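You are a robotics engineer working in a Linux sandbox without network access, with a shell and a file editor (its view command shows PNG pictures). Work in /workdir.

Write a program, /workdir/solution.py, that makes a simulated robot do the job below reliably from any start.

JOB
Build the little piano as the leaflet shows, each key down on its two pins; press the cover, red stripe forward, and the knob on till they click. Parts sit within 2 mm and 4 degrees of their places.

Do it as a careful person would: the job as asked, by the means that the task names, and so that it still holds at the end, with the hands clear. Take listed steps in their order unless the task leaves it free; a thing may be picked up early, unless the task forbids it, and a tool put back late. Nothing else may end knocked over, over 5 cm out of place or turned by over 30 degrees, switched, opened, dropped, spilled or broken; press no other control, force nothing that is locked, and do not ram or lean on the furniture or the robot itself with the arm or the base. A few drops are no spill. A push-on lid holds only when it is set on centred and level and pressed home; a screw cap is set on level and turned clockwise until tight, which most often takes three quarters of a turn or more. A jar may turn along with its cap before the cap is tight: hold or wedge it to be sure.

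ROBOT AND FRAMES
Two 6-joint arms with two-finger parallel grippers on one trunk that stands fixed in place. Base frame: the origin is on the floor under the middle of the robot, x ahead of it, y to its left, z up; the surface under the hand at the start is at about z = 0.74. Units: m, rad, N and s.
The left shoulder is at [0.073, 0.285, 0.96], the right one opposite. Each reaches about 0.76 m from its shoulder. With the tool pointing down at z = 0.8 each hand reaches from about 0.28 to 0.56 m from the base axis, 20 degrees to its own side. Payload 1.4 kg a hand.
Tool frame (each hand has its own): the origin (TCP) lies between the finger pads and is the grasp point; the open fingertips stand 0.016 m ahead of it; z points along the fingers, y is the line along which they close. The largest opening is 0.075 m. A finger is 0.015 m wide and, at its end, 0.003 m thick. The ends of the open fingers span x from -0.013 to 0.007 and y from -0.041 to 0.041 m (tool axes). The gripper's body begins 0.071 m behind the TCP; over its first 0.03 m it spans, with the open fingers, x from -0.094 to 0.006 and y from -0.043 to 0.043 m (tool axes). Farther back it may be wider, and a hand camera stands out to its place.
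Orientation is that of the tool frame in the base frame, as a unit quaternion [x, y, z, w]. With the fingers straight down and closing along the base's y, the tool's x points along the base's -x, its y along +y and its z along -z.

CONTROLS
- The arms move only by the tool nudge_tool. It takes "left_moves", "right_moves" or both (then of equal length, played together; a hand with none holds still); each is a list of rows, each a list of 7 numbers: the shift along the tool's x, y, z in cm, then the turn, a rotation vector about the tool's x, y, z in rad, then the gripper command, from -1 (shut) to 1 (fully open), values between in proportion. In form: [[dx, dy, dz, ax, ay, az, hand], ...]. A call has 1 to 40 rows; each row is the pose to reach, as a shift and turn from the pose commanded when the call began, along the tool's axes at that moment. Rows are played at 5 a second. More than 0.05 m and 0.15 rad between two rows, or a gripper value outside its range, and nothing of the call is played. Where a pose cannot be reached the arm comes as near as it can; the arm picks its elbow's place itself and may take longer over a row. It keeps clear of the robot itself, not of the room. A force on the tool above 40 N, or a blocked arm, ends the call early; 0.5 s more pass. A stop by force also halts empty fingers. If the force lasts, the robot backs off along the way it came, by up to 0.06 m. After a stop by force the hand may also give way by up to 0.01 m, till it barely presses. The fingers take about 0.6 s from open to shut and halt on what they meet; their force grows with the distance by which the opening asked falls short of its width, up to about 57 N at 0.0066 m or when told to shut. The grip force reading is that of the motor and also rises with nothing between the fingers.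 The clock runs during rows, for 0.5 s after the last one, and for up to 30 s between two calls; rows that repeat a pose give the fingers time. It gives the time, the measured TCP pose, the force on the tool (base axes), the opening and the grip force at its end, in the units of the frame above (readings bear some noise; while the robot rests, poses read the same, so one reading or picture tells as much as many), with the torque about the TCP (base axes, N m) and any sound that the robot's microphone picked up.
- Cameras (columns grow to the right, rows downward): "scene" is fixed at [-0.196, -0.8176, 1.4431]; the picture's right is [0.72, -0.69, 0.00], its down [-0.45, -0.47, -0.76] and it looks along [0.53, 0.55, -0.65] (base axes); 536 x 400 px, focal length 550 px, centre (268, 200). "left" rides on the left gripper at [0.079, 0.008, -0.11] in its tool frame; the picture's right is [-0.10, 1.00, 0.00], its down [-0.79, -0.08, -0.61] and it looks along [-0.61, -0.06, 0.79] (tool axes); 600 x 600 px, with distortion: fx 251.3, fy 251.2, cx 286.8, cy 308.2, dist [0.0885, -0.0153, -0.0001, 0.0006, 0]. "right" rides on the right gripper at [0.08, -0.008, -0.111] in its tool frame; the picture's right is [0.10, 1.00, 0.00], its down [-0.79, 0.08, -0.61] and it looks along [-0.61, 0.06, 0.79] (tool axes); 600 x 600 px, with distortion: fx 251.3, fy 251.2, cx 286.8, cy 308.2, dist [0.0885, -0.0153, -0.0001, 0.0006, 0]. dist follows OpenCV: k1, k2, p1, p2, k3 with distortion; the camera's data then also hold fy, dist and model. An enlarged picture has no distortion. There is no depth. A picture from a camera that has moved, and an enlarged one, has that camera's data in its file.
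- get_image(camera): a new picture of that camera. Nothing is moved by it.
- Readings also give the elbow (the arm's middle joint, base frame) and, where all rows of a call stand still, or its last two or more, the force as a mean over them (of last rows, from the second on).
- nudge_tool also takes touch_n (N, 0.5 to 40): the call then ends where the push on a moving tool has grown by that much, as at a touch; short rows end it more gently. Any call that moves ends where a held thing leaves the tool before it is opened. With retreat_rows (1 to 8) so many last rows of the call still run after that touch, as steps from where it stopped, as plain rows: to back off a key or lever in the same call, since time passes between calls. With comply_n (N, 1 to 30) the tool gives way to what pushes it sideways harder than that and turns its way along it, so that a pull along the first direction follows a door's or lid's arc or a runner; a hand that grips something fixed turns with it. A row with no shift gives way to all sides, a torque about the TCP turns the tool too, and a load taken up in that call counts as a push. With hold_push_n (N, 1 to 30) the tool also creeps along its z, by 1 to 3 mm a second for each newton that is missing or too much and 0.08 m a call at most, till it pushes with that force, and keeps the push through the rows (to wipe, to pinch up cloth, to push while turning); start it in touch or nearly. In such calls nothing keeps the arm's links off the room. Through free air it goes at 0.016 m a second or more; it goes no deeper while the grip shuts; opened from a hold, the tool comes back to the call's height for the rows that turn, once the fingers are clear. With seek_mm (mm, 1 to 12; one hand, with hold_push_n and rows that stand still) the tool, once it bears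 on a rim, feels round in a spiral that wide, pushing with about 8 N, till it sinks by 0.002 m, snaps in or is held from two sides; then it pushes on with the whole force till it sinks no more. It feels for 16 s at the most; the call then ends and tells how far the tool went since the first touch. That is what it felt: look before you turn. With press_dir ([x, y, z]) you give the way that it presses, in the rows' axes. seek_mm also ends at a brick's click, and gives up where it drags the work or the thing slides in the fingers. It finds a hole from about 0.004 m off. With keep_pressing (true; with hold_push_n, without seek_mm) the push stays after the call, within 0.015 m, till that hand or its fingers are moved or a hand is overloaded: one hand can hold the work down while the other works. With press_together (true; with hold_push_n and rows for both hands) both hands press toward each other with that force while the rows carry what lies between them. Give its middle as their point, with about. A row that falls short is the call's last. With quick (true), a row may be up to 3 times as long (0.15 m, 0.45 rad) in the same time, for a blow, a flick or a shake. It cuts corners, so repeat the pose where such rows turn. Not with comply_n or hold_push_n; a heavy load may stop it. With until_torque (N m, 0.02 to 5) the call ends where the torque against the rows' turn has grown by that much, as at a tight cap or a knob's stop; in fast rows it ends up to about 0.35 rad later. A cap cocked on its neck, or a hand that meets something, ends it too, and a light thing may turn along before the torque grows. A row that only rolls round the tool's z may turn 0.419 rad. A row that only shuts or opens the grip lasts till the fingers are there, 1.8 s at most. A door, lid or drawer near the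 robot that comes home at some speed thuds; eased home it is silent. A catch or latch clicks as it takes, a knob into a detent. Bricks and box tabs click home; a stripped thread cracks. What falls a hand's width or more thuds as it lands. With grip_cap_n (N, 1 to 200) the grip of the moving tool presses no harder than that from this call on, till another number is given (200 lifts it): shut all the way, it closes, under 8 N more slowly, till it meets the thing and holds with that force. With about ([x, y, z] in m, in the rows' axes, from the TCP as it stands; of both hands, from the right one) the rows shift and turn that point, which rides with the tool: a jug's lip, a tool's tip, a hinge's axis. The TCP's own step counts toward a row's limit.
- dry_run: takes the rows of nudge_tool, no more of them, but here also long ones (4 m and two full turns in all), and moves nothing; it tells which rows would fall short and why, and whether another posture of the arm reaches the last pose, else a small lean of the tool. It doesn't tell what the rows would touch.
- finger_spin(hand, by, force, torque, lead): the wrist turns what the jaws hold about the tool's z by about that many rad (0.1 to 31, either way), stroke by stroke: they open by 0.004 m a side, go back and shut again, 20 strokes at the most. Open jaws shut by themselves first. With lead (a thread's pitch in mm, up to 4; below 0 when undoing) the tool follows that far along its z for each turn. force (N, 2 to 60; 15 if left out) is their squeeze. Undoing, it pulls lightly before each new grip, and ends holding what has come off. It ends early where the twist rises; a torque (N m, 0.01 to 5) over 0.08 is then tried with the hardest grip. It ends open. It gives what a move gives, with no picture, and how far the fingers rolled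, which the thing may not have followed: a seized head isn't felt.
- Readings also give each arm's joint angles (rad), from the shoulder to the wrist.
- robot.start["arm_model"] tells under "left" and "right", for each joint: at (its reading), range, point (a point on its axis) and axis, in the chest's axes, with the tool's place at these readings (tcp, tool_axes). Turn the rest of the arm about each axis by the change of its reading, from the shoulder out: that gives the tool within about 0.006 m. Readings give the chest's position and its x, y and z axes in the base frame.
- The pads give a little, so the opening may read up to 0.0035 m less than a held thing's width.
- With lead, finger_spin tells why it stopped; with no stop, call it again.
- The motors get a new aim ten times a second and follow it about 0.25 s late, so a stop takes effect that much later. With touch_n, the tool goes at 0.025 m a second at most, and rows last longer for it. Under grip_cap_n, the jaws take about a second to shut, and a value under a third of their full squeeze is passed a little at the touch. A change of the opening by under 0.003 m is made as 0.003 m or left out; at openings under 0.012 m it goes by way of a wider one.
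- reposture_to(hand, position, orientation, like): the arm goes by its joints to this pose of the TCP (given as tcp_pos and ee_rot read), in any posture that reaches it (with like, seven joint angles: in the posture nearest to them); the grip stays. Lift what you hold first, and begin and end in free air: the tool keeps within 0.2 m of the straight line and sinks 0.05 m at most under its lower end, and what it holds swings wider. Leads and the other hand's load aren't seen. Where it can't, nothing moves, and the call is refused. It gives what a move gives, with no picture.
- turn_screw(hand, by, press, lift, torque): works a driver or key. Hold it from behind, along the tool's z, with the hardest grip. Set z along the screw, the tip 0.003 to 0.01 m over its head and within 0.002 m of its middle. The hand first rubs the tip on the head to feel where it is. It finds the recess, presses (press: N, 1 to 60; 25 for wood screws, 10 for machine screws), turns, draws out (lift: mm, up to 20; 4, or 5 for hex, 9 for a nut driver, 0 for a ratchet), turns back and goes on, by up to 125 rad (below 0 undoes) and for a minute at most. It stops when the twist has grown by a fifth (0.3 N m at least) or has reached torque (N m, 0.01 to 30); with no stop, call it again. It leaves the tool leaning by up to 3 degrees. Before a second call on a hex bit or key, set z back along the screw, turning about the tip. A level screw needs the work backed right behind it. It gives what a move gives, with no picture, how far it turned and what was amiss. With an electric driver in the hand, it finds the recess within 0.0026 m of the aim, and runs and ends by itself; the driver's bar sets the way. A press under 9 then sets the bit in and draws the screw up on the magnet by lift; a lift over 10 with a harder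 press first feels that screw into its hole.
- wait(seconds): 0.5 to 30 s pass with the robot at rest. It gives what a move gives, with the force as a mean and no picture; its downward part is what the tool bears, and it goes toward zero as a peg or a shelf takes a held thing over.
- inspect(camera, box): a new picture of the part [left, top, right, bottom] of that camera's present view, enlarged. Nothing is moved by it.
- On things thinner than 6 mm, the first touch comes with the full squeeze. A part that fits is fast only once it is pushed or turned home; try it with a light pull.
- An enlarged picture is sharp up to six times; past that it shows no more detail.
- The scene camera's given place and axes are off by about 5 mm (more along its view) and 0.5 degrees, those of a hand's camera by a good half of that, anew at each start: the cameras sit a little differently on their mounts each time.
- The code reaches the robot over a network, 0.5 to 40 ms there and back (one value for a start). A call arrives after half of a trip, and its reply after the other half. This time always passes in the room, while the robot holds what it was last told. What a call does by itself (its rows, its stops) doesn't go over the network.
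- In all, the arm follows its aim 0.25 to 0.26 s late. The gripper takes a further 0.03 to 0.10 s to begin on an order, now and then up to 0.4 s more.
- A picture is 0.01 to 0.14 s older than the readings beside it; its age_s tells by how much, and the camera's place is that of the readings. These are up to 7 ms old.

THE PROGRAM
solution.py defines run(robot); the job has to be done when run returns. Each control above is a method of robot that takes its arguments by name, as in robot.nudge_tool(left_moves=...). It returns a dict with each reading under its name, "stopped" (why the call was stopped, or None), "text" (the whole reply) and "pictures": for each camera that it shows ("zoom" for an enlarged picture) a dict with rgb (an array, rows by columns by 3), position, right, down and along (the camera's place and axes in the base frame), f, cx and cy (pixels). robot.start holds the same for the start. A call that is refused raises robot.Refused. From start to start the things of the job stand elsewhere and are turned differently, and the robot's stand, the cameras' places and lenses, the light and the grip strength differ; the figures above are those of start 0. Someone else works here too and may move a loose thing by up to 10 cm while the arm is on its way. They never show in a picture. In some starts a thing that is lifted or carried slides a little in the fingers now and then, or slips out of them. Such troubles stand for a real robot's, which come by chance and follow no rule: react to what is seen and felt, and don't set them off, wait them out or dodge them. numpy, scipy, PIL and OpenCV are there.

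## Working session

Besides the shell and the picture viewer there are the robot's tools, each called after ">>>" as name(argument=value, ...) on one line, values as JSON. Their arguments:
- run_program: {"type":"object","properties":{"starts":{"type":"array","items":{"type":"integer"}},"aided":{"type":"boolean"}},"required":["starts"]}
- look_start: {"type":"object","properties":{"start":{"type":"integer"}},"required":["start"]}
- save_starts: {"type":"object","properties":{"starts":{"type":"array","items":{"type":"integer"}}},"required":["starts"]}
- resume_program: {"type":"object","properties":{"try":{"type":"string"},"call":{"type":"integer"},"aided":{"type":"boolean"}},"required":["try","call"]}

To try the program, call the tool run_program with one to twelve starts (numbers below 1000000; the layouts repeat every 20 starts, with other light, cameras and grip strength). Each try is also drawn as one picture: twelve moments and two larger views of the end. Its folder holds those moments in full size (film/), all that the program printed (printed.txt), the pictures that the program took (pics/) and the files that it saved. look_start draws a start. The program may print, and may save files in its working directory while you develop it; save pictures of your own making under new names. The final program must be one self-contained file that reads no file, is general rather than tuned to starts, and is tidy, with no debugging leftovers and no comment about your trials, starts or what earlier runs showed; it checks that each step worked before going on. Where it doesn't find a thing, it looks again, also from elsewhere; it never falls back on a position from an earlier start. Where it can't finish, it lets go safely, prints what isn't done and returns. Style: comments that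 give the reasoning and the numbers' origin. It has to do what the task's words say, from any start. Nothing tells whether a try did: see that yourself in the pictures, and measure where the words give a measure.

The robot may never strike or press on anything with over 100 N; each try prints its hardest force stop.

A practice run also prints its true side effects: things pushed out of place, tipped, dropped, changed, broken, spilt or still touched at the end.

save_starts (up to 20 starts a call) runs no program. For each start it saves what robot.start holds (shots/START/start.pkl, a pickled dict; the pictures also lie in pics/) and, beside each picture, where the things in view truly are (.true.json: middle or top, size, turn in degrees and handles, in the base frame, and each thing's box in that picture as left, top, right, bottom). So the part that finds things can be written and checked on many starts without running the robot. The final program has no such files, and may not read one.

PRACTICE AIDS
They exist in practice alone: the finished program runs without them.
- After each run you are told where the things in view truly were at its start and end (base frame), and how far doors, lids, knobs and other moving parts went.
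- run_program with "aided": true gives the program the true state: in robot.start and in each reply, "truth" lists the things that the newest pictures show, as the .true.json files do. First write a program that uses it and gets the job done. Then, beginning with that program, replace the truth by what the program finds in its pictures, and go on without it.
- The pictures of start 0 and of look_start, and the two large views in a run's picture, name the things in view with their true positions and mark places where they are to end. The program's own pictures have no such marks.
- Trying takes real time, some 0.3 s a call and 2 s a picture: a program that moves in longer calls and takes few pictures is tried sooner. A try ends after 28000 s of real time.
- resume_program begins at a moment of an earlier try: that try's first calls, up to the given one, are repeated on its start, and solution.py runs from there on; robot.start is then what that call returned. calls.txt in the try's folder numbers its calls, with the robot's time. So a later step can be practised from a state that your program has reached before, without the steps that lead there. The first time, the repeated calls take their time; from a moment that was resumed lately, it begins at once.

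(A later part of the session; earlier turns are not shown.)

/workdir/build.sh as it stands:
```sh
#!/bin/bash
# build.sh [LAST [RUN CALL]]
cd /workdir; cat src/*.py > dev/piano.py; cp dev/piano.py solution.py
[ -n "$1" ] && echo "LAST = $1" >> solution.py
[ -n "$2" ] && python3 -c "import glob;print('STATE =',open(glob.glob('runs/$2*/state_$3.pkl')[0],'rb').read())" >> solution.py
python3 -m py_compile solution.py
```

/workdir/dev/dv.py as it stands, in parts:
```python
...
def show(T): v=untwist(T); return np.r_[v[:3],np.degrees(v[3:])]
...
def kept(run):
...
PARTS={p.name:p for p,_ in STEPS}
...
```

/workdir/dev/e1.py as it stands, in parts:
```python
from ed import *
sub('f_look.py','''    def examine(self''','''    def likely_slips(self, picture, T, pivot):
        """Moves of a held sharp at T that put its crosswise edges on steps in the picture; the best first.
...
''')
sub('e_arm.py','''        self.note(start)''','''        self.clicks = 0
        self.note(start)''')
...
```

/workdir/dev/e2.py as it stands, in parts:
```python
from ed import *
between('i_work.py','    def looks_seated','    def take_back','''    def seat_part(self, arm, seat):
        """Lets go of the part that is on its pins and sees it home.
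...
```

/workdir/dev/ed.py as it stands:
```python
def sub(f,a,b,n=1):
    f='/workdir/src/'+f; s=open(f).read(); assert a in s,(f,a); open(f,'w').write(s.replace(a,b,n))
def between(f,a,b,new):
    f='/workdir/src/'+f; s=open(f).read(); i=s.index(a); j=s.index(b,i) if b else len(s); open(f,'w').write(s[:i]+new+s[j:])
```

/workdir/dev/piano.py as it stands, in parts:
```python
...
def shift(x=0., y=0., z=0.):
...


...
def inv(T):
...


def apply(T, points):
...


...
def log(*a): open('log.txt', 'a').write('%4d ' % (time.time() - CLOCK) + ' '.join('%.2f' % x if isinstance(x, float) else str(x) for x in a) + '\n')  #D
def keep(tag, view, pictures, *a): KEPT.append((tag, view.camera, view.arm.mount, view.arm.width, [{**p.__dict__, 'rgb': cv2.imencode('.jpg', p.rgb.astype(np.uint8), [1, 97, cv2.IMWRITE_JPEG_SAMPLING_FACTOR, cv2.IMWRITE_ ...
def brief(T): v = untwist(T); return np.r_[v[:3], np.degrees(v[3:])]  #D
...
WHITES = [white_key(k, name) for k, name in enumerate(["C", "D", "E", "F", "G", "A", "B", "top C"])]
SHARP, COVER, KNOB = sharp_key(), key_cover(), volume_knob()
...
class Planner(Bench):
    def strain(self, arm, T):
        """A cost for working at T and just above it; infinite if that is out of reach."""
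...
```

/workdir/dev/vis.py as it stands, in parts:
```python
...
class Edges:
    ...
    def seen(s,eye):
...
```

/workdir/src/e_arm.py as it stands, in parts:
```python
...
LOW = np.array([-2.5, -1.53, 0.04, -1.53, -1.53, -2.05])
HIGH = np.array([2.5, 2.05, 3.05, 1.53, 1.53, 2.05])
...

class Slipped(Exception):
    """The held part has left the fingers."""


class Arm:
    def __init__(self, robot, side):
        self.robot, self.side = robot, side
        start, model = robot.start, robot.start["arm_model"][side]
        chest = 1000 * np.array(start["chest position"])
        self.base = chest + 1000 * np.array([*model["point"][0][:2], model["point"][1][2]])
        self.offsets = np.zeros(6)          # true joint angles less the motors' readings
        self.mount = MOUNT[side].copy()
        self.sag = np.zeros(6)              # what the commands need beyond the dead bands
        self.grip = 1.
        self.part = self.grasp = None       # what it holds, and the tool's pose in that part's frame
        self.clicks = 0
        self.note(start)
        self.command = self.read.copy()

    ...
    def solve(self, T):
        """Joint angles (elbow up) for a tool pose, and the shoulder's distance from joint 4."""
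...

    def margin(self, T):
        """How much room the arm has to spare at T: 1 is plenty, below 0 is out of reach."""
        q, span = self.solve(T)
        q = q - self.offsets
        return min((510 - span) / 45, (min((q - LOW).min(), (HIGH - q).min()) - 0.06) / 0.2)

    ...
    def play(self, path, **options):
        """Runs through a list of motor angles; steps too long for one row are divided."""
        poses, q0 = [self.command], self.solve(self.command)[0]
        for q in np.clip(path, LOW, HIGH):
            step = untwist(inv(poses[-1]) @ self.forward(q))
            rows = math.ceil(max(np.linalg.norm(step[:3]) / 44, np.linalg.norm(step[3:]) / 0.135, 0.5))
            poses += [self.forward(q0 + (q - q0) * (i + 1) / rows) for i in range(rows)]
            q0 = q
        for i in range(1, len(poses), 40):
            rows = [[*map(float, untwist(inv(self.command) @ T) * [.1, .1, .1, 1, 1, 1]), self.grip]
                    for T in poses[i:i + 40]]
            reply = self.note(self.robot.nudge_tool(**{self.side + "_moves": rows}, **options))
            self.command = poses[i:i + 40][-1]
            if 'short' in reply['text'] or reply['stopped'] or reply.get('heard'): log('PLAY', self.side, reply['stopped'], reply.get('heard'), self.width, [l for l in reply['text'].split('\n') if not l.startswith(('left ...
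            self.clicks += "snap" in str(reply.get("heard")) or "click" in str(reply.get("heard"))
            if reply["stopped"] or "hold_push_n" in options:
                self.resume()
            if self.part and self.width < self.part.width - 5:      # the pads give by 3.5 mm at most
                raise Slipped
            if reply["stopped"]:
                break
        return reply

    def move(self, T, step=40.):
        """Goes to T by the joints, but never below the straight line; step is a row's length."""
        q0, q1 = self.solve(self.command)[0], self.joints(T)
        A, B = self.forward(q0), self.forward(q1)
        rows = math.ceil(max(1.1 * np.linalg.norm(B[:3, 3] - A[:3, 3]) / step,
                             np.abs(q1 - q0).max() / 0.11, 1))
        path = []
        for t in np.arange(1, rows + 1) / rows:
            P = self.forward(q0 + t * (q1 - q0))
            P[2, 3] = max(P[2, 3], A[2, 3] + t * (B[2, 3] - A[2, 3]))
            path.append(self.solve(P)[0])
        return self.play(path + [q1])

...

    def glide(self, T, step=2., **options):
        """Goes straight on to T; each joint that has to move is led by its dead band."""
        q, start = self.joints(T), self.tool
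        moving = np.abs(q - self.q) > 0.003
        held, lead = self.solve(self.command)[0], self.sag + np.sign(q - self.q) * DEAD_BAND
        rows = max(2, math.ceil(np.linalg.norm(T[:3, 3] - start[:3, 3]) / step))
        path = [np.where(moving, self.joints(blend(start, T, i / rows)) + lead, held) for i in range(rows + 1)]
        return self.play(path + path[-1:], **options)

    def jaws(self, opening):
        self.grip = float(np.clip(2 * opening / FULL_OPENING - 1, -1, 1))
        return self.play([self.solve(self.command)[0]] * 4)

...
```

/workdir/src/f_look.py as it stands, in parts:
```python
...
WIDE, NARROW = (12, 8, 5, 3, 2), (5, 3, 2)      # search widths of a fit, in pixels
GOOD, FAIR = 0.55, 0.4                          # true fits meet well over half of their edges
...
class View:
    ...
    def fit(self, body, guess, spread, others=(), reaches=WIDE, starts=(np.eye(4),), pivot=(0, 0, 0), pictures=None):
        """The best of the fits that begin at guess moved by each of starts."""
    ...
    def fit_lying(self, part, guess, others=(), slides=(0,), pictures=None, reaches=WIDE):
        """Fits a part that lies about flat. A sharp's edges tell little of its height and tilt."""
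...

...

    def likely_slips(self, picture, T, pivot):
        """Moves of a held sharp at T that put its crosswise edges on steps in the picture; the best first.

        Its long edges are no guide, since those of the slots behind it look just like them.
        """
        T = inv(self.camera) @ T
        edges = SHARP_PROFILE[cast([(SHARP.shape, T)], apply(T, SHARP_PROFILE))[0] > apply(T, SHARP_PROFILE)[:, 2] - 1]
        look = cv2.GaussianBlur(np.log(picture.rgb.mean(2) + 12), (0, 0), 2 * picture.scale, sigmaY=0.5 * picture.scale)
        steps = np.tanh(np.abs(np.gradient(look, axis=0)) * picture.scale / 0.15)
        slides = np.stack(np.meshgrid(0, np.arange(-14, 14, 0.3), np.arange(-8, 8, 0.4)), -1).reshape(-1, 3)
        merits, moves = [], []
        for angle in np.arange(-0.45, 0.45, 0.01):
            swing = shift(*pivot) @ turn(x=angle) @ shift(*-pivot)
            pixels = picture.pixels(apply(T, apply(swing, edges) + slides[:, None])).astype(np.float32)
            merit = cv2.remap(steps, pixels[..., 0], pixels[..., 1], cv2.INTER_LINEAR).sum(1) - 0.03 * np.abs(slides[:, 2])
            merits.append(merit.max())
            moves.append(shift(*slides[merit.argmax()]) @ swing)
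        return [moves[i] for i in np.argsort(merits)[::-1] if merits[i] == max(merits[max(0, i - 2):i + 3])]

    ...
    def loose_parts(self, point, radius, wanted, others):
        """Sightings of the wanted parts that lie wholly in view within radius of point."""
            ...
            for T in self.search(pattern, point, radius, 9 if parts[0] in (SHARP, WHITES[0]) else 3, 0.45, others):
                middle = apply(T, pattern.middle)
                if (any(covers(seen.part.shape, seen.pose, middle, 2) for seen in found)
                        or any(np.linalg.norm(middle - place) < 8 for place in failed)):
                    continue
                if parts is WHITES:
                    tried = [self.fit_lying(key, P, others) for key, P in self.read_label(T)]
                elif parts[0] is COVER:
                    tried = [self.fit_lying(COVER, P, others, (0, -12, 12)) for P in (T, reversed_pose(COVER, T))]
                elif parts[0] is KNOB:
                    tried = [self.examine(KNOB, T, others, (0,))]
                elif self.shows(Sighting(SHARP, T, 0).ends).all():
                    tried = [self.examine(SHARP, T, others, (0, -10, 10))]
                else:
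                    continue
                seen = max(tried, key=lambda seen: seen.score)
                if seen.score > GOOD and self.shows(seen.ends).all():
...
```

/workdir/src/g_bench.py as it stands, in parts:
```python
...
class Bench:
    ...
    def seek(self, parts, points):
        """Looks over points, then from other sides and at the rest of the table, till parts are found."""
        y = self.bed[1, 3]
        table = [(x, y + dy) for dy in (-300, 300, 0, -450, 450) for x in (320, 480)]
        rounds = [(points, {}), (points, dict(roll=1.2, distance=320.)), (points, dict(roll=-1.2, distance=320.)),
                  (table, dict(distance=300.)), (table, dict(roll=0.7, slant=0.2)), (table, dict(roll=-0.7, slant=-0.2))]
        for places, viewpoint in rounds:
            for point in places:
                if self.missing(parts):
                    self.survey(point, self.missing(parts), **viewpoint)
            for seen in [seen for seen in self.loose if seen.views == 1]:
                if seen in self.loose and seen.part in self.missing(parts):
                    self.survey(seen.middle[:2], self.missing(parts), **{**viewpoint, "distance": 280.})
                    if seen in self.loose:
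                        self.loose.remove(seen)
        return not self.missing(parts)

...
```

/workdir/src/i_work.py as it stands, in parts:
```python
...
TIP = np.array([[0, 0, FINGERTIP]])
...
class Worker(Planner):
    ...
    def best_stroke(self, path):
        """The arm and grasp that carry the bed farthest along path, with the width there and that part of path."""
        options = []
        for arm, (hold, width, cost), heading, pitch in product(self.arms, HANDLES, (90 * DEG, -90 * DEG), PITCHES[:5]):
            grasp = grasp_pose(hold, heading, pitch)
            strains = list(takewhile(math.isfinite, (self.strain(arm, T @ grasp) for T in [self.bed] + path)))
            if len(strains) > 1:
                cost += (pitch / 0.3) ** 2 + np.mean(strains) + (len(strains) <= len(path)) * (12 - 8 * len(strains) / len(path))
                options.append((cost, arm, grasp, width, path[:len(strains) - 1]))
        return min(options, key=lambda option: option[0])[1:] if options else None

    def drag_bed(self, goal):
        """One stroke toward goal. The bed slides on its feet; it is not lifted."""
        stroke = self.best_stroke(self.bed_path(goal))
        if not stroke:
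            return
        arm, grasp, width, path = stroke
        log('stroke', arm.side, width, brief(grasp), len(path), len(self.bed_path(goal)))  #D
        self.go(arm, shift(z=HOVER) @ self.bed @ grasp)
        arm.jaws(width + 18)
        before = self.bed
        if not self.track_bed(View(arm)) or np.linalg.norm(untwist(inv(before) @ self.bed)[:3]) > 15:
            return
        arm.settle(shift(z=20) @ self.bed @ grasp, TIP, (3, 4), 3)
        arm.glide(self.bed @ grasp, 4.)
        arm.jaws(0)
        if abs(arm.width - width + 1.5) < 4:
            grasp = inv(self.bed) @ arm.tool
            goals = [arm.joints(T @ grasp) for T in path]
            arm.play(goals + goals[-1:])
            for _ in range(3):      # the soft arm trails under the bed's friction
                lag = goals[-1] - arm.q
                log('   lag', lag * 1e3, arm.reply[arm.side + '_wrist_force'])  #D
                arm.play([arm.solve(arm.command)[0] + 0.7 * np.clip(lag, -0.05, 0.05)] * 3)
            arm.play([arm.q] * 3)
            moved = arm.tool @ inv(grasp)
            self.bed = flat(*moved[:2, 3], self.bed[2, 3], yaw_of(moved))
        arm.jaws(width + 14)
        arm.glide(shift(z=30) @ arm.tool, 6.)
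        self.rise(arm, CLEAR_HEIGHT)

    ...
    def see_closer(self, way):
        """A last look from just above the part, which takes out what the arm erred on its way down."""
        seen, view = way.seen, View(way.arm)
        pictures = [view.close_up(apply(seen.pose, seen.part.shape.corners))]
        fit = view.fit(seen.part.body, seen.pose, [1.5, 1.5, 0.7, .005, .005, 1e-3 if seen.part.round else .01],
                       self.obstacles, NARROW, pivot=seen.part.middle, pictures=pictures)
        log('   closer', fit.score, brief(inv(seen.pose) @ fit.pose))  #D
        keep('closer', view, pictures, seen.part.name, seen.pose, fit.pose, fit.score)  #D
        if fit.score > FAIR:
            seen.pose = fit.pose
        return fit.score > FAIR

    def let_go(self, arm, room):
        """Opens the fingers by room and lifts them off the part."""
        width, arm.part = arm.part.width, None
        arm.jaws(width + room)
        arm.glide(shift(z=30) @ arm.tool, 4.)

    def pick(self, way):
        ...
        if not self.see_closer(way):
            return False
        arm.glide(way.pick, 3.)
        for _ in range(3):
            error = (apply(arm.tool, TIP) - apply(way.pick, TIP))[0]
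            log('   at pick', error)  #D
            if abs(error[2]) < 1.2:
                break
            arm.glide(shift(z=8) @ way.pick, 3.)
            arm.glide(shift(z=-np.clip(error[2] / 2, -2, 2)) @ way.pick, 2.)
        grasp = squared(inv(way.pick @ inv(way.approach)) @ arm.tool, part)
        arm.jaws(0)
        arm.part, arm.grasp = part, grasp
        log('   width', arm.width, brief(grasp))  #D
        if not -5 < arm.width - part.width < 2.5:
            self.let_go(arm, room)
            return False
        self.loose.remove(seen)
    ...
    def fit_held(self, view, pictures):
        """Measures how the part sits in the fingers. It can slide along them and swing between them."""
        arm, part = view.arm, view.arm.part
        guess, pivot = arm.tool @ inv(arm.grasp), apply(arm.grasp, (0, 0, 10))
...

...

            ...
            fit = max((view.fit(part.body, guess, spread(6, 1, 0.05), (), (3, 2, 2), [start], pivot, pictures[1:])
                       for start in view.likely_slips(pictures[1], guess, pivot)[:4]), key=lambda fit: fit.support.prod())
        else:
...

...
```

View /workdir/view/a.png

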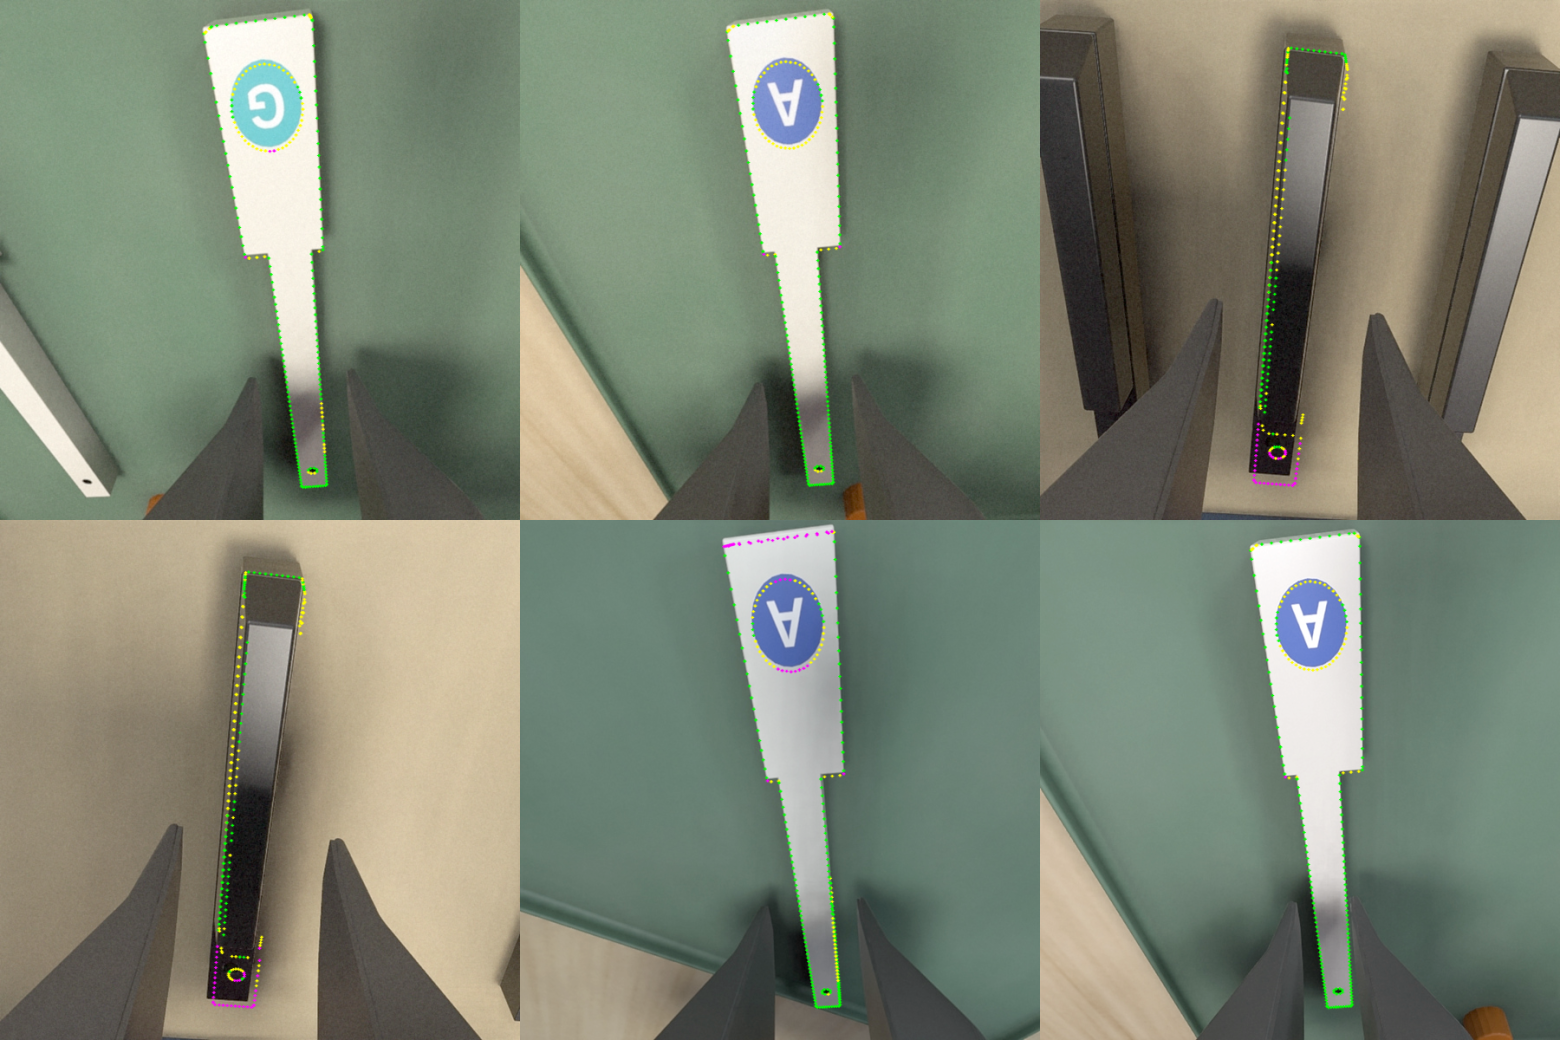

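```bash
cd /workdir/dev; python3 - <<'E'
from ed import *
sub('f_look.py','def likely_slips(self, picture, T, pivot):','def likely_slips(self, picture, T, pivot, most_swing):')
sub('f_look.py','np.arange(-0.45, 0.45, 0.01)','np.arange(-most_swing, most_swing + 0.005, 0.01)')
sub('f_look.py','Moves of a held sharp at T','Moves of a sharp at T')
sub('i_work.py','view.likely_slips(pictures[1], guess, pivot)','view.likely_slips(pictures[1], guess, pivot, 0.45)')
E
cd ..; ./build.sh; cd dev; cat > t39.py <<'E'
from dv import *
for run in ('028_start22','028_start43','028_start20','028_start25'):
  K=list(kept(run))
  for i,k in enumerate(K):
    if k[0]=='closer' and k[3]=='sharp':
        tag,v,P,name,guess,T,sc=k; p=P[-1]
        nxt=next((h for h in K[i+1:] if h[0] in('held','closer')),None)
        true=show(inv(guess)@T@inv(nxt[4])@nxt[5]@shift(0,14,16)@shift(0,-14,-16))[:4] if nxt and nxt[0]=='held' else None
        S=v.likely_slips(p,guess,SHARP.middle,0.01)[:1]
        f=v.fit(SHARP.body,guess,[1.5,4,2,.005,.005,.01],(),NARROW,S,SHARP.middle,P)
        g=v.fit(SHARP.body,guess,[1.5,4,2,.005,.005,.01],(),NARROW,[shift(0,y,z) for y,z in ((0,0),(-4,0),(4,0))],SHARP.middle,P)
        print(run[-2:],'old %.2f'%sc,show(inv(guess)@T)[:3],'new %.2f'%f.score,show(inv(guess)@f.pose)[:3],'multi %.2f'%g.score,show(inv(guess)@g.pose)[:3],'hand',true)
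E
python3 t39.py
```

```text
22 old 0.53 [ 0.26  0.07 -0.  ] new 0.60 [ 0.32  1.37 -1.61] multi 0.65 [ 0.08  3.69 -3.61] hand [ 0.45 -1.39  1.85 -0.34]
22 old 0.34 [ 0.29  1.3  -0.09] new 0.53 [ 0.42 -1.11 -1.79] multi 0.60 [ 0.12  2.29 -4.92] hand None
22 old 0.59 [ 0.29  0.68 -1.11] new 0.62 [ 0.39  0.8  -1.53] multi 0.66 [ 0.37  1.57 -2.43] hand [ 0.54 -3.1   3.58 -0.76]
22 old 0.56 [ 0.6  -0.3  -0.25] new 0.57 [ 0.6  -0.25 -0.42] multi 0.64 [ 0.33  3.13 -3.47] hand [ 0.64 -0.88  0.4  -0.27]
22 old 0.33 [ 0.53  2.38 -0.55] new 0.56 [ 0.68  0.71 -1.55] multi 0.56 [ 0.44  3.05 -3.56] hand None
22 old 0.68 [ 0.69  0.75 -1.16] new 0.67 [ 0.67  0.88 -1.64] multi 0.70 [ 0.76  1.63 -2.38] hand [ 0.83 -3.09  4.11 -0.75]
22 old 0.58 [-0.32 -0.89 -0.89] new 0.55 [ 0.08  3.83 -5.94] multi 0.58 [-0.31 -0.67 -1.41] hand [-0.09  2.37 -2.33 -1.58]
43 old 0.90 [ 1.14 -0.73 -1.15] new 0.87 [ 1.12 -0.63 -1.37] multi 0.87 [ 1.12 -0.63 -1.36] hand [ 1.23 -0.91 -0.26 -0.69]
43 old 0.89 [ 1.28 -0.11 -1.12] new 0.85 [ 1.21  0.15 -1.62] multi 0.85 [ 1.21  0.15 -1.62] hand [ 1.32  0.   -1.35 -0.08]
43 old 0.72 [ 1.29 -0.56 -0.72] new 0.70 [ 0.65  4.16 -5.4 ] multi 0.71 [ 1.25 -0.45 -0.97] hand [ 1.18  2.82 -2.83 -1.75]
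43 old 0.73 [ 1.52 -0.12 -0.54] new 0.89 [ 1.84 -3.09  2.63] multi 0.87 [ 1.49 -0.05 -0.82] hand [ 1.46 -3.61  4.09 -0.94]
43 old 0.71 [-1.39 -0.03 -0.82] new 0.74 [-1.38 -0.05 -0.88] multi 0.79 [-1.53  1.97  1.19] hand None
43 old 0.74 [ 1.65 -1.25 -0.68] new 0.64 [ 1.14  3.02 -4.59] multi 0.68 [ 1.62 -1.13 -0.95] hand [ 1.63  2.53 -3.01 -1.2 ]
20 old 0.88 [ 0.9  -0.18  0.12] new 0.84 [ 0.9  -0.19  0.13] multi 0.84 [ 0.9  -0.18  0.12] hand [ 1.07 -0.13  0.    0.02]
20 old 0.77 [ 0.49 -0.74  0.42] new 0.81 [ 0.54 -3.64  3.32] multi 0.80 [ 0.53 -3.68  3.41] hand [ 0.63 -2.55  4.31  0.21]
20 old 0.88 [-0.23  0.16 -0.4 ] new 0.88 [-0.23  0.18 -0.45] multi 0.88 [-0.23  0.18 -0.45] hand [-0.11  0.08 -0.53 -0.02]
20 old 0.91 [ 0.18 -0.21 -0.12] new 0.91 [ 0.18 -0.2  -0.15] multi 0.91 [ 0.18 -0.2  -0.15] hand [ 0.33  0.25  0.17 -0.24]
20 old 0.80 [ 0.78 -0.39  0.33] new 0.83 [ 0.79 -0.43  0.42] multi 0.83 [ 0.79 -0.43  0.42] hand [ 0.94 -0.73  0.69 -0.34]
25 old 0.85 [ 0.33 -0.1   0.02] new 0.85 [ 0.33 -0.11  0.05] multi 0.83 [ 0.33 -0.11  0.04] hand [0.35 0.37 0.45 0.18]
25 old 0.84 [ 0.04 -1.09  0.58] new 0.77 [ 0.05 -1.42  1.27] multi 0.90 [ 0.08 -3.32  3.03] hand [-0.02 -3.8   5.09 -1.27]
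25 old 0.87 [ 0.95 -0.83 -0.29] new 0.84 [ 0.95 -0.8  -0.35] multi 0.84 [ 0.95 -0.8  -0.34] hand [ 1.01 -1.2  -1.34 -1.45]
25 old 0.82 [ 1.08 -0.33 -0.37] new 0.80 [ 1.08 -0.3  -0.44] multi 0.81 [ 1.08 -0.31 -0.43] hand [ 1.2  -0.78 -0.72  0.04]
25 old 0.86 [-0.4  -0.48 -0.67] new 0.86 [-0.41 -0.39 -0.93] multi 0.85 [-0.41 -0.38 -0.97] hand [-0.43 -0.38  0.86 -0.95]
```

```bash
cd /workdir/dev; cat > e3.py <<'E'
from ed import *
sub('e_arm.py','''

class Slipped''','''# The robot keeps these outmost points of a hand off its platform and its shoulder's column.
# Points and limits were fitted to the answers of dry_run, and hold within about 15 mm.
HAND_HULL = np.array([(x, side * y, z) for x, y, z in ((-108, 52, -56), (-16, 74, -89), (103, 0, -119), (0, 35, 5))
                      for side in (-1, 1)])
PLATFORM_FRONT, PLATFORM_TOP, COLUMN_RADIUS, COLUMN_TOP = 150., 870., 43., 1046.


class Slipped''')
sub('e_arm.py','''    def margin(self''','''    def clearance(self, T):
        """The gap between the hand at T and the robot's own body."""
        x, y, z = apply(T, HAND_HULL).T
        column = np.maximum(np.hypot(x - self.base[0], y - self.base[1]) - COLUMN_RADIUS, z - COLUMN_TOP)
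        return min(column.min(), np.maximum(x - PLATFORM_FRONT, z - PLATFORM_TOP).min())

    def margin(self''')
sub('e_arm.py','''        return min((510 - span) / 45, (min((q - LOW).min(), (HIGH - q).min()) - 0.06) / 0.2)''',
'''        return min((510 - span) / 45, (min((q - LOW).min(), (HIGH - q).min()) - 0.06) / 0.2, (self.clearance(T) + 20) / 45)''')
sub('e_arm.py','''            if reply["stopped"] or "hold_push_n" in options:
''','''            self.halted = bool(reply["stopped"]) or "out of reach" in reply["text"]
            if self.halted or "hold_push_n" in options:
''')
sub('e_arm.py','''            if reply["stopped"]:
                break
        return reply
''','''            if self.halted:
                break
''')
sub('e_arm.py',"        self.clicks = 0\n","        self.clicks, self.halted = 0, False\n")
sub('e_arm.py',"        return self.play(path + [q1])","        self.play(path + [q1])")
sub('e_arm.py',"        return self.play(path + path[-1:], **options)","        self.play(path + path[-1:])")
sub('e_arm.py',"def glide(self, T, step=2., **options):","def glide(self, T, step=2.):")
sub('e_arm.py',"        return self.play([self.solve(self.command)[0]] * 4)","        self.play([self.solve(self.command)[0]] * 4)")
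sub('i_work.py','''            strains = list(takewhile(math.isfinite, (self.strain(arm, T @ grasp) for T in [self.bed] + path)))
''','''            clear = takewhile(lambda T: arm.clearance(T @ grasp) > 15, [self.bed] + path)
            strains = list(takewhile(math.isfinite, (self.strain(arm, T @ grasp) for T in clear)))
''')
sub('i_work.py','''            for _ in range(3):      # the soft''','''            for _ in range(0 if arm.halted else 3):     # the soft''')
between('i_work.py','''        fit = view.fit(seen.part.body, seen.pose, [1.5''','''    def let_go''','''        starts = view.likely_slips(pictures[0], seen.pose, SHARP.middle, 0.01)[:1] if seen.part is SHARP else [np.eye(4)]
        spread = np.r_[1.5 + 2.5 * seen.part.long_axis[:2], 1.5, .005, .005, 1e-3 if seen.part.round else .01]
        fit = view.fit(seen.part.body, seen.pose, spread, self.obstacles, WIDE[1:] if seen.part in WHITES else NARROW, starts, seen.part.middle, pictures)
        log('   closer', fit.score, brief(inv(seen.pose) @ fit.pose))  #D
        keep('closer', view, pictures, seen.part.name, seen.pose, fit.pose, fit.score)  #D
        if fit.score > FAIR:
            seen.pose = fit.pose
        return fit.shares.max() > GOOD      # its sides are still where they were

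''')
between('i_work.py','''        for _ in range(3):
            error = (apply(arm.tool, TIP)''','''            arm.glide(shift(z=8)''','''        for tolerance in (1.6, 2.3):
            error = (apply(arm.tool, TIP) - apply(way.pick, TIP))[0]
            log('   at pick', error)  #D
            if abs(error[2]) < tolerance:
                break
''')
sub('i_work.py','''shift(z=-np.clip(error[2] / 2, -2, 2)) @ way.pick''','''shift(z=-np.clip(error[2] / 3, -1, 1)) @ way.pick''')
sub('f_look.py','''                    tried = [self.fit_lying(COVER, P, others, (0, -12, 12)) for P in (T, reversed_pose(COVER, T))]''',
'''                    tried = [self.fit_lying(COVER, P @ shift(y=dy), others, (0, -12, 12))       # seen aslant, it seems shifted
                             for P in (T, reversed_pose(COVER, T)) for dy in (0, -15, 15)]''')
sub('g_bench.py','''                    if seen in self.loose:
                        self.loose.remove(seen)
''','')
sub('g_bench.py','''        for places, viewpoint in rounds:
''','''        for places, viewpoint in rounds:
''')
E
python3 e3.py; cd ..; ./build.sh; cd dev; python3 - <<'E'
from dv import *
K=[k for k in kept('028_start24') if k[0]=='survey']
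tag,v,P,pt=K[4]; t=time.time(); print([(s.score,show(s.pose)) for s in v.loose_parts(pt,210,[COVER],[])],time.time()-t)
for run in ('028_start22','028_start43','028_start20'):
  r=[]
  for k in kept(run):
    if k[0]=='closer' and k[3] not in('sharp','cover','knob'):
        tag,v,P,name,guess,T,sc=k; part=PARTS[name]
        f=v.fit(part.body,guess,[1.5,4,1.5,.005,.005,.01],(),WIDE[1:],pivot=part.middle,pictures=P); r.append('%s %.2f>%.2f'%(name,sc,f.score))
  print(*r)
E
```

```text
[(np.float64(0.8102134578573965), array([ 633.5 , -342.79,  743.44,   -0.15,   -0.1 ,  -89.58]))] 0.9278929233551025
C 0.92>0.92 D 0.65>0.93 E 0.93>0.93 F 0.93>0.93 G 0.46>0.94 A 0.32>0.93 A 0.95>0.95 B 0.93>0.93 top C 0.92>0.92
C 0.80>0.81 D 0.92>0.93 E 0.84>0.85 F 0.86>0.86 G 0.85>0.86 A 0.82>0.86 A 0.22>0.90 A 0.85>0.86 B 0.93>0.93 top C 0.89>0.91
C 0.93>0.93 D 0.93>0.93 E 0.81>0.80 F 0.93>0.93 G 0.93>0.93 A 0.46>0.93 B 0.93>0.93 top C 0.92>0.92
```

>>> run_program(starts=[21,24,26,27,29,30,31,32])

```text
start 21: the program ran to its end; ended at 975 s after 641 calls; force stops 0; side effects: none; picture: runs/031_start21/film.png
truly, at the start (base frame, m): key bed middle [0.304, -0.035, 0.765], turned 81.0 degrees; c note key middle [0.27, 0.238, 0.752], turned -1.0 degrees; sharp key middle [0.362, -0.248, 0.758], turned -88.0 degrees; d note key middle [0.478, 0.238, 0.752], turned 1.0 degrees; sharp key middle [0.362, -0.294, 0.758], turned -91.0 degrees; e note key middle [0.218, 0.238, 0.752], turned 1.0 degrees; f note key middle [0.374, 0.238, 0.752], turned 2.0 degrees; sharp key middle [0.363, -0.34, 0.758], turned -90.0 degrees; g note key middle [0.323, 0.248, 0.752], turned -3.0 degrees; sharp key middle [0.362, -0.386, 0.758], turned -92.0 degrees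; a note key middle [0.426, 0.238, 0.752], turned -1.0 degrees; sharp key middle [0.294, -0.426, 0.758], turned 91.0 degrees; b note key middle [0.215, -0.32, 0.752], turned 179.0 degrees; top c note key middle [0.267, -0.32, 0.752], turned -179.0 degrees; key cover middle [0.475, -0.34, 0.754], turned -90.0 degrees; volume knob middle [0.348, 0.363, 0.753], turned -90.0 degrees
truly, at the end (base frame, m): key bed middle [0.283, -0.048, 0.765], turned -80.0 degrees; c note key middle [0.266, 0.016, 0.767], turned -80.0 degrees; sharp key middle [0.303, -0.058, 0.773], turned -80.0 degrees; d note key middle [0.27, -0.008, 0.767], turned -80.0 degrees; sharp key middle [0.308, -0.084, 0.773], turned -81.0 degrees; e note key middle [0.274, -0.031, 0.767], turned -80.0 degrees; f note key middle [0.278, -0.054, 0.767], turned -80.0 degrees; sharp key middle [0.297, -0.017, 0.773], turned -80.0 degrees; g note key middle [0.282, -0.077, 0.767], turned -80.0 degrees; sharp key middle [0.292, 0.011, 0.773], turned -80.0 degrees; a note key middle [0.286, -0.1, 0.767], turned -80.0 degrees; sharp key middle [0.313, -0.111, 0.773], turned -80.0 degrees; b note key middle [0.29, -0.124, 0.767], turned -80.0 degrees; top c note key middle [0.294, -0.146, 0.767], turned -80.0 degrees; key cover middle [0.356, -0.052, 0.788], turned -80.0 degrees; volume knob middle [0.248, 0.048, 0.788], turned -95.0 degrees
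built

start 24: the program ran to its end; ended at 1202 s after 754 calls; force stops 1, the hardest at 40 N; side effects: none; picture: runs/031_start24/film.png
truly, at the start (base frame, m): key bed middle [0.439, -0.056, 0.765], turned -3.0 degrees; c note key middle [0.419, 0.246, 0.752], turned -2.0 degrees; sharp key middle [0.514, -0.258, 0.758], turned -89.0 degrees; d note key middle [0.627, 0.243, 0.752], turned 0.0 degrees; sharp key middle [0.514, -0.304, 0.758], turned -92.0 degrees; e note key middle [0.367, 0.247, 0.752], turned 0.0 degrees; f note key middle [0.523, 0.245, 0.752], turned 1.0 degrees; sharp key middle [0.513, -0.35, 0.758], turned -91.0 degrees; g note key middle [0.471, 0.245, 0.752], turned -1.0 degrees; sharp key middle [0.512, -0.396, 0.758], turned -93.0 degrees; a note key middle [0.575, 0.244, 0.752], turned -2.0 degrees; sharp key middle [0.512, -0.442, 0.758], turned -90.0 degrees; b note key middle [0.366, -0.328, 0.752], turned 178.0 degrees; top c note key middle [0.418, -0.328, 0.752], turned -180.0 degrees; key cover middle [0.625, -0.351, 0.754], turned -91.0 degrees; volume knob middle [0.499, 0.37, 0.753], turned -91.0 degrees
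truly, at the end (base frame, m): key bed middle [0.427, -0.017, 0.765], turned -89.0 degrees; c note key middle [0.42, 0.049, 0.767], turned -89.0 degrees; sharp key middle [0.446, -0.029, 0.773], turned -89.0 degrees; d note key middle [0.42, 0.026, 0.767], turned -89.0 degrees; sharp key middle [0.446, -0.056, 0.773], turned -89.0 degrees; e note key middle [0.421, 0.002, 0.767], turned -89.0 degrees; f note key middle [0.421, -0.021, 0.767], turned -89.0 degrees; sharp key middle [0.446, -0.083, 0.773], turned -89.0 degrees; g note key middle [0.421, -0.045, 0.767], turned -89.0 degrees; sharp key middle [0.445, 0.012, 0.773], turned -89.0 degrees; a note key middle [0.422, -0.068, 0.767], turned -89.0 degrees; sharp key middle [0.445, 0.041, 0.773], turned -89.0 degrees; b note key middle [0.422, -0.091, 0.767], turned -89.0 degrees; top c note key middle [0.422, -0.115, 0.767], turned -89.0 degrees; key cover middle [0.499, -0.032, 0.788], turned -89.0 degrees; volume knob middle [0.407, 0.085, 0.788], turned -101.0 degrees
built

start 26: the program ran to its end; ended at 490 s after 321 calls; force stops 0; side effects: kbd tray a is still touched; picture: runs/031_start26/film.png
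truly, at the start (base frame, m): key bed middle [0.335, 0.064, 0.765], turned -84.0 degrees; c note key middle [0.274, 0.35, 0.752], turned -4.0 degrees; sharp key middle [0.385, -0.138, 0.758], turned 73.0 degrees; d note key middle [0.482, 0.34, 0.752], turned -2.0 degrees; sharp key middle [0.362, -0.194, 0.758], turned -91.0 degrees; e note key middle [0.222, 0.352, 0.752], turned -2.0 degrees; f note key middle [0.394, 0.427, 0.753], turned -3.0 degrees; sharp key middle [0.381, -0.245, 0.758], turned -92.0 degrees; g note key middle [0.326, 0.347, 0.752], turned -3.0 degrees; sharp key middle [0.362, -0.286, 0.758], turned -92.0 degrees; a note key middle [0.43, 0.342, 0.752], turned -4.0 degrees; sharp key middle [0.362, -0.332, 0.758], turned -89.0 degrees; b note key middle [0.215, -0.22, 0.752], turned 179.0 degrees; top c note key middle [0.271, -0.272, 0.752], turned 180.0 degrees; key cover middle [0.475, -0.24, 0.754], turned -90.0 degrees; volume knob middle [0.474, 0.45, 0.753], turned 73.0 degrees
truly, at the end (base frame, m): key bed middle [0.174, -0.107, 0.763], turned -91.0 degrees; c note key middle [0.169, -0.041, 0.765], turned -91.0 degrees; sharp key middle [0.361, -0.257, 0.758], turned 78.0 degrees; d note key middle [0.169, -0.065, 0.765], turned -91.0 degrees; sharp key middle [0.347, -0.31, 0.758], turned -86.0 degrees; e note key middle [0.168, -0.088, 0.765], turned -91.0 degrees; f note key middle [0.327, 0.052, 0.789], turned -126.0 degrees; sharp key middle [0.37, -0.36, 0.758], turned -84.0 degrees; g note key middle [0.278, 0.172, 0.773], turned -128.0 degrees; sharp key middle [0.355, -0.403, 0.758], turned -85.0 degrees; a note key middle [0.221, 0.091, 0.785], turned -128.0 degrees; sharp key middle [0.358, -0.449, 0.758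], turned -84.0 degrees; b note key middle [0.2, -0.347, 0.752], turned -176.0 degrees; top c note key middle [0.263, -0.392, 0.752], turned -176.0 degrees; key cover middle [0.462, -0.346, 0.754], turned -83.0 degrees; beige key tray middle [0.336, -0.362, 0.746], turned -84.0 degrees
the F is not to be found 3

start 27: the program ran to its end; ended at 1066 s after 670 calls; force stops 0; side effects: none; picture: runs/031_start27/film.png
truly, at the start (base frame, m): key bed middle [0.475, 0.01, 0.765], turned -97.0 degrees; c note key middle [0.367, 0.283, 0.752], turned -1.0 degrees; sharp key middle [0.461, -0.21, 0.758], turned -87.0 degrees; d note key middle [0.58, 0.353, 0.752], turned -173.0 degrees; sharp key middle [0.462, -0.256, 0.758], turned -90.0 degrees; e note key middle [0.315, 0.283, 0.752], turned 1.0 degrees; f note key middle [0.471, 0.283, 0.752], turned 2.0 degrees; sharp key middle [0.463, -0.302, 0.758], turned -89.0 degrees; g note key middle [0.419, 0.283, 0.752], turned 0.0 degrees; sharp key middle [0.464, -0.348, 0.758], turned -91.0 degrees; a note key middle [0.523, 0.283, 0.752], turned -1.0 degrees; sharp key middle [0.465, -0.394, 0.758], turned -88.0 degrees; b note key middle [0.311, -0.261, 0.752], turned 8.0 degrees; top c note key middle [0.367, -0.284, 0.752], turned -178.0 degrees; key cover middle [0.575, -0.3, 0.754], turned -89.0 degrees; volume knob middle [0.445, 0.408, 0.753], turned -90.0 degrees
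truly, at the end (base frame, m): key bed middle [0.39, -0.003, 0.765], turned -102.0 degrees; c note key middle [0.399, 0.063, 0.767], turned -102.0 degrees; sharp key middle [0.4, -0.046, 0.773], turned -102.0 degrees; d note key middle [0.394, 0.04, 0.767], turned -102.0 degrees; sharp key middle [0.394, -0.072, 0.773], turned -102.0 degrees; e note key middle [0.388, 0.017, 0.767], turned -102.0 degrees; f note key middle [0.383, -0.006, 0.767], turned -102.0 degrees; sharp key middle [0.406, -0.019, 0.773], turned -102.0 degrees; g note key middle [0.379, -0.028, 0.767], turned -102.0 degrees; sharp key middle [0.421, 0.049, 0.773], turned -103.0 degrees; a note key middle [0.374, -0.052, 0.767], turned -102.0 degrees; sharp key middle [0.414, 0.021, 0.773], turned -102.0 degrees; b note key middle [0.368, -0.075, 0.767], turned -102.0 degrees; top c note key middle [0.363, -0.098, 0.767], turned -102.0 degrees; key cover middle [0.456, -0.033, 0.788], turned -102.0 degrees; volume knob middle [0.464, 0.296, 0.755], turned -64.0 degrees
there is no room to lay the knob down 14

start 29: the program ran to its end; ended at 1013 s after 667 calls; force stops 0; side effects: none; picture: runs/031_start29/film.png
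truly, at the start (base frame, m): key bed middle [0.341, -0.075, 0.765], turned -91.0 degrees; c note key middle [0.32, 0.188, 0.752], turned -1.0 degrees; sharp key middle [0.414, -0.294, 0.758], turned -86.0 degrees; d note key middle [0.528, 0.188, 0.752], turned 1.0 degrees; sharp key middle [0.416, -0.34, 0.758], turned -89.0 degrees; e note key middle [0.268, 0.188, 0.752], turned 1.0 degrees; f note key middle [0.424, 0.188, 0.752], turned 2.0 degrees; sharp key middle [0.417, -0.386, 0.758], turned -88.0 degrees; g note key middle [0.372, 0.188, 0.752], turned 0.0 degrees; sharp key middle [0.419, -0.432, 0.758], turned -90.0 degrees; a note key middle [0.476, 0.188, 0.752], turned -1.0 degrees; sharp key middle [0.42, -0.478, 0.758], turned -87.0 degrees; b note key middle [0.269, -0.371, 0.752], turned -179.0 degrees; top c note key middle [0.321, -0.369, 0.752], turned -177.0 degrees; key cover middle [0.53, -0.382, 0.754], turned -88.0 degrees; volume knob middle [0.398, 0.313, 0.753], turned -90.0 degrees
truly, at the end (base frame, m): key bed middle [0.334, -0.06, 0.765], turned -92.0 degrees; c note key middle [0.331, 0.006, 0.767], turned -92.0 degrees; sharp key middle [0.35, -0.128, 0.773], turned -92.0 degrees; d note key middle [0.33, -0.017, 0.767], turned -92.0 degrees; sharp key middle [0.352, -0.073, 0.773], turned -92.0 degrees; e note key middle [0.329, -0.041, 0.767], turned -92.0 degrees; f note key middle [0.328, -0.064, 0.767], turned -92.0 degrees; sharp key middle [0.354, -0.032, 0.773], turned -92.0 degrees; g note key middle [0.327, -0.088, 0.767], turned -92.0 degrees; sharp key middle [0.351, -0.1, 0.773], turned -92.0 degrees; a note key middle [0.326, -0.112, 0.767], turned -92.0 degrees; sharp key middle [0.354, -0.005, 0.773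], turned -92.0 degrees; b note key middle [0.325, -0.135, 0.767], turned -92.0 degrees; top c note key middle [0.325, -0.159, 0.767], turned -92.0 degrees; key cover middle [0.405, -0.079, 0.788], turned -92.0 degrees; volume knob middle [0.319, 0.042, 0.788], turned -95.0 degrees
built

start 30: the program ran to its end; ended at 1087 s after 721 calls; force stops 0; side effects: none; picture: runs/031_start30/film.png
truly, at the start (base frame, m): key bed middle [0.467, -0.033, 0.765], turned 1.0 degrees; c note key middle [0.37, 0.238, 0.752], turned -1.0 degrees; sharp key middle [0.474, -0.255, 0.758], turned -89.0 degrees; d note key middle [0.578, 0.238, 0.752], turned 1.0 degrees; sharp key middle [0.473, -0.301, 0.758], turned -92.0 degrees; e note key middle [0.318, 0.238, 0.752], turned 1.0 degrees; f note key middle [0.474, 0.238, 0.752], turned 2.0 degrees; sharp key middle [0.471, -0.347, 0.758], turned -91.0 degrees; g note key middle [0.422, 0.238, 0.752], turned 0.0 degrees; sharp key middle [0.468, -0.409, 0.758], turned 88.0 degrees; a note key middle [0.526, 0.238, 0.752], turned -1.0 degrees; sharp key middle [0.469, -0.439, 0.758], turned -90.0 degrees; b note key middle [0.324, -0.324, 0.752], turned 178.0 degrees; top c note key middle [0.376, -0.325, 0.752], turned 180.0 degrees; key cover middle [0.584, -0.35, 0.754], turned -91.0 degrees; volume knob middle [0.527, 0.367, 0.753], turned 24.0 degrees
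truly, at the end (base frame, m): key bed middle [0.383, -0.016, 0.765], turned -90.0 degrees; c note key middle [0.377, 0.05, 0.767], turned -90.0 degrees; sharp key middle [0.401, -0.029, 0.773], turned -90.0 degrees; d note key middle [0.377, 0.027, 0.767], turned -90.0 degrees; sharp key middle [0.401, 0.012, 0.773], turned -90.0 degrees; e note key middle [0.376, 0.003, 0.767], turned -90.0 degrees; f note key middle [0.376, -0.02, 0.767], turned -90.0 degrees; sharp key middle [0.402, 0.041, 0.773], turned -90.0 degrees; g note key middle [0.376, -0.044, 0.767], turned -90.0 degrees; sharp key middle [0.401, -0.083, 0.773], turned -90.0 degrees; a note key middle [0.376, -0.067, 0.767], turned -90.0 degrees; sharp key middle [0.401, -0.056, 0.773], turned -90.0 degrees; b note key middle [0.376, -0.091, 0.767], turned -90.0 degrees; top c note key middle [0.376, -0.114, 0.767], turned -90.0 degrees; key cover middle [0.454, -0.032, 0.788], turned -90.0 degrees; volume knob middle [0.365, 0.085, 0.788], turned 15.0 degrees
built

start 31: the program ran to its end; ended at 1752 s after 999 calls; force stops 0; side effects: none; picture: runs/031_start31/film.png
truly, at the start (base frame, m): key bed middle [0.509, -0.026, 0.765], turned 164.0 degrees; c note key middle [0.425, 0.235, 0.752], turned 1.0 degrees; sharp key middle [0.512, -0.248, 0.758], turned -88.0 degrees; d note key middle [0.633, 0.241, 0.752], turned 3.0 degrees; sharp key middle [0.512, -0.294, 0.758], turned -91.0 degrees; e note key middle [0.373, 0.233, 0.752], turned 3.0 degrees; f note key middle [0.529, 0.238, 0.752], turned 4.0 degrees; sharp key middle [0.513, -0.34, 0.758], turned -90.0 degrees; g note key middle [0.477, 0.236, 0.752], turned 2.0 degrees; sharp key middle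 [0.512, -0.386, 0.758], turned -92.0 degrees; a note key middle [0.581, 0.239, 0.752], turned 1.0 degrees; sharp key middle [0.512, -0.432, 0.758], turned -89.0 degrees; b note key middle [0.365, -0.32, 0.752], turned 179.0 degrees; top c note key middle [0.417, -0.32, 0.752], turned -179.0 degrees; key cover middle [0.625, -0.34, 0.754], turned -90.0 degrees; volume knob middle [0.633, 0.363, 0.753], turned 146.0 degrees
truly, at the end (base frame, m): key bed middle [0.439, -0.03, 0.765], turned -89.0 degrees; c note key middle [0.432, 0.036, 0.767], turned -89.0 degrees; sharp key middle [0.456, 0.027, 0.773], turned -89.0 degrees; d note key middle [0.432, 0.013, 0.767], turned -89.0 degrees; sharp key middle [0.459, -0.069, 0.773], turned -88.0 degrees; e note key middle [0.433, -0.011, 0.767], turned -89.0 degrees; f note key middle [0.433, -0.034, 0.767], turned -89.0 degrees; sharp key middle [0.459, -0.096, 0.773], turned -89.0 degrees; g note key middle [0.434, -0.057, 0.767], turned -89.0 degrees; sharp key middle [0.457, -0.001, 0.773], turned -89.0 degrees; a note key middle [0.434, -0.081, 0.767], turned -89.0 degrees; sharp key middle [0.458, -0.042, 0.773], turned -89.0 degrees; b note key middle [0.435, -0.105, 0.767], turned -89.0 degrees; top c note key middle [0.435, -0.128, 0.767], turned -89.0 degrees; key cover middle [0.511, -0.044, 0.788], turned -89.0 degrees; volume knob middle [0.418, 0.071, 0.788], turned 140.0 degrees
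built

start 32: the program ran to its end; ended at 454 s after 314 calls; force stops 0; side effects: kbd tray a tipped; kbd tray a on the floor; kbd key d on the floor; kbd key e on the floor; kbd key f on the floor; kbd key g on the floor; picture: runs/031_start32/film.png
truly, at the start (base frame, m): key bed middle [0.401, 0.019, 0.765], turned -88.0 degrees; c note key middle [0.32, 0.288, 0.752], turned -1.0 degrees; sharp key middle [0.419, -0.212, 0.758], turned -93.0 degrees; d note key middle [0.533, 0.377, 0.753], turned 0.0 degrees; sharp key middle [0.415, -0.258, 0.758], turned -96.0 degrees; e note key middle [0.268, 0.288, 0.752], turned 1.0 degrees; f note key middle [0.424, 0.288, 0.752], turned 2.0 degrees; sharp key middle [0.411, -0.304, 0.758], turned -95.0 degrees; g note key middle [0.372, 0.288, 0.752], turned 0.0 degrees; sharp key middle [0.407, -0.35, 0.758], turned -97.0 degrees; a note key middle [0.476, 0.288, 0.752], turned -1.0 degrees; sharp key middle [0.403, -0.395, 0.758], turned -94.0 degrees; b note key middle [0.266, -0.272, 0.752], turned 174.0 degrees; top c note key middle [0.317, -0.276, 0.752], turned 176.0 degrees; key cover middle [0.523, -0.313, 0.754], turned -95.0 degrees; volume knob middle [0.414, 0.42, 0.753], turned 81.0 degrees
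truly, at the end (base frame, m): key bed middle [0.218, -0.106, 0.765], turned -63.0 degrees; sharp key middle [0.391, -0.264, 0.758], turned -78.0 degrees; d note key middle [-0.156, 0.38, 0.02], turned -149.0 degrees; sharp key middle [0.399, -0.309, 0.758], turned -81.0 degrees; sharp key middle [0.406, -0.354, 0.758], turned -80.0 degrees; sharp key middle [0.414, -0.399, 0.758], turned -82.0 degrees; a note key middle [-0.54, 0.265, 0.008], turned 137.0 degrees; sharp key middle [0.422, -0.445, 0.758], turned -79.0 degrees; b note key middle [0.258, -0.36, 0.752], turned -171.0 degrees; top c note key middle [0.309, -0.351, 0.752], turned -169.0 degrees; key cover middle [0.517, -0.335, 0.754], turned -80.0 degrees; beige key tray middle [0.392, -0.357, 0.746], turned -80.0 degrees
the D is not to be found 1
```

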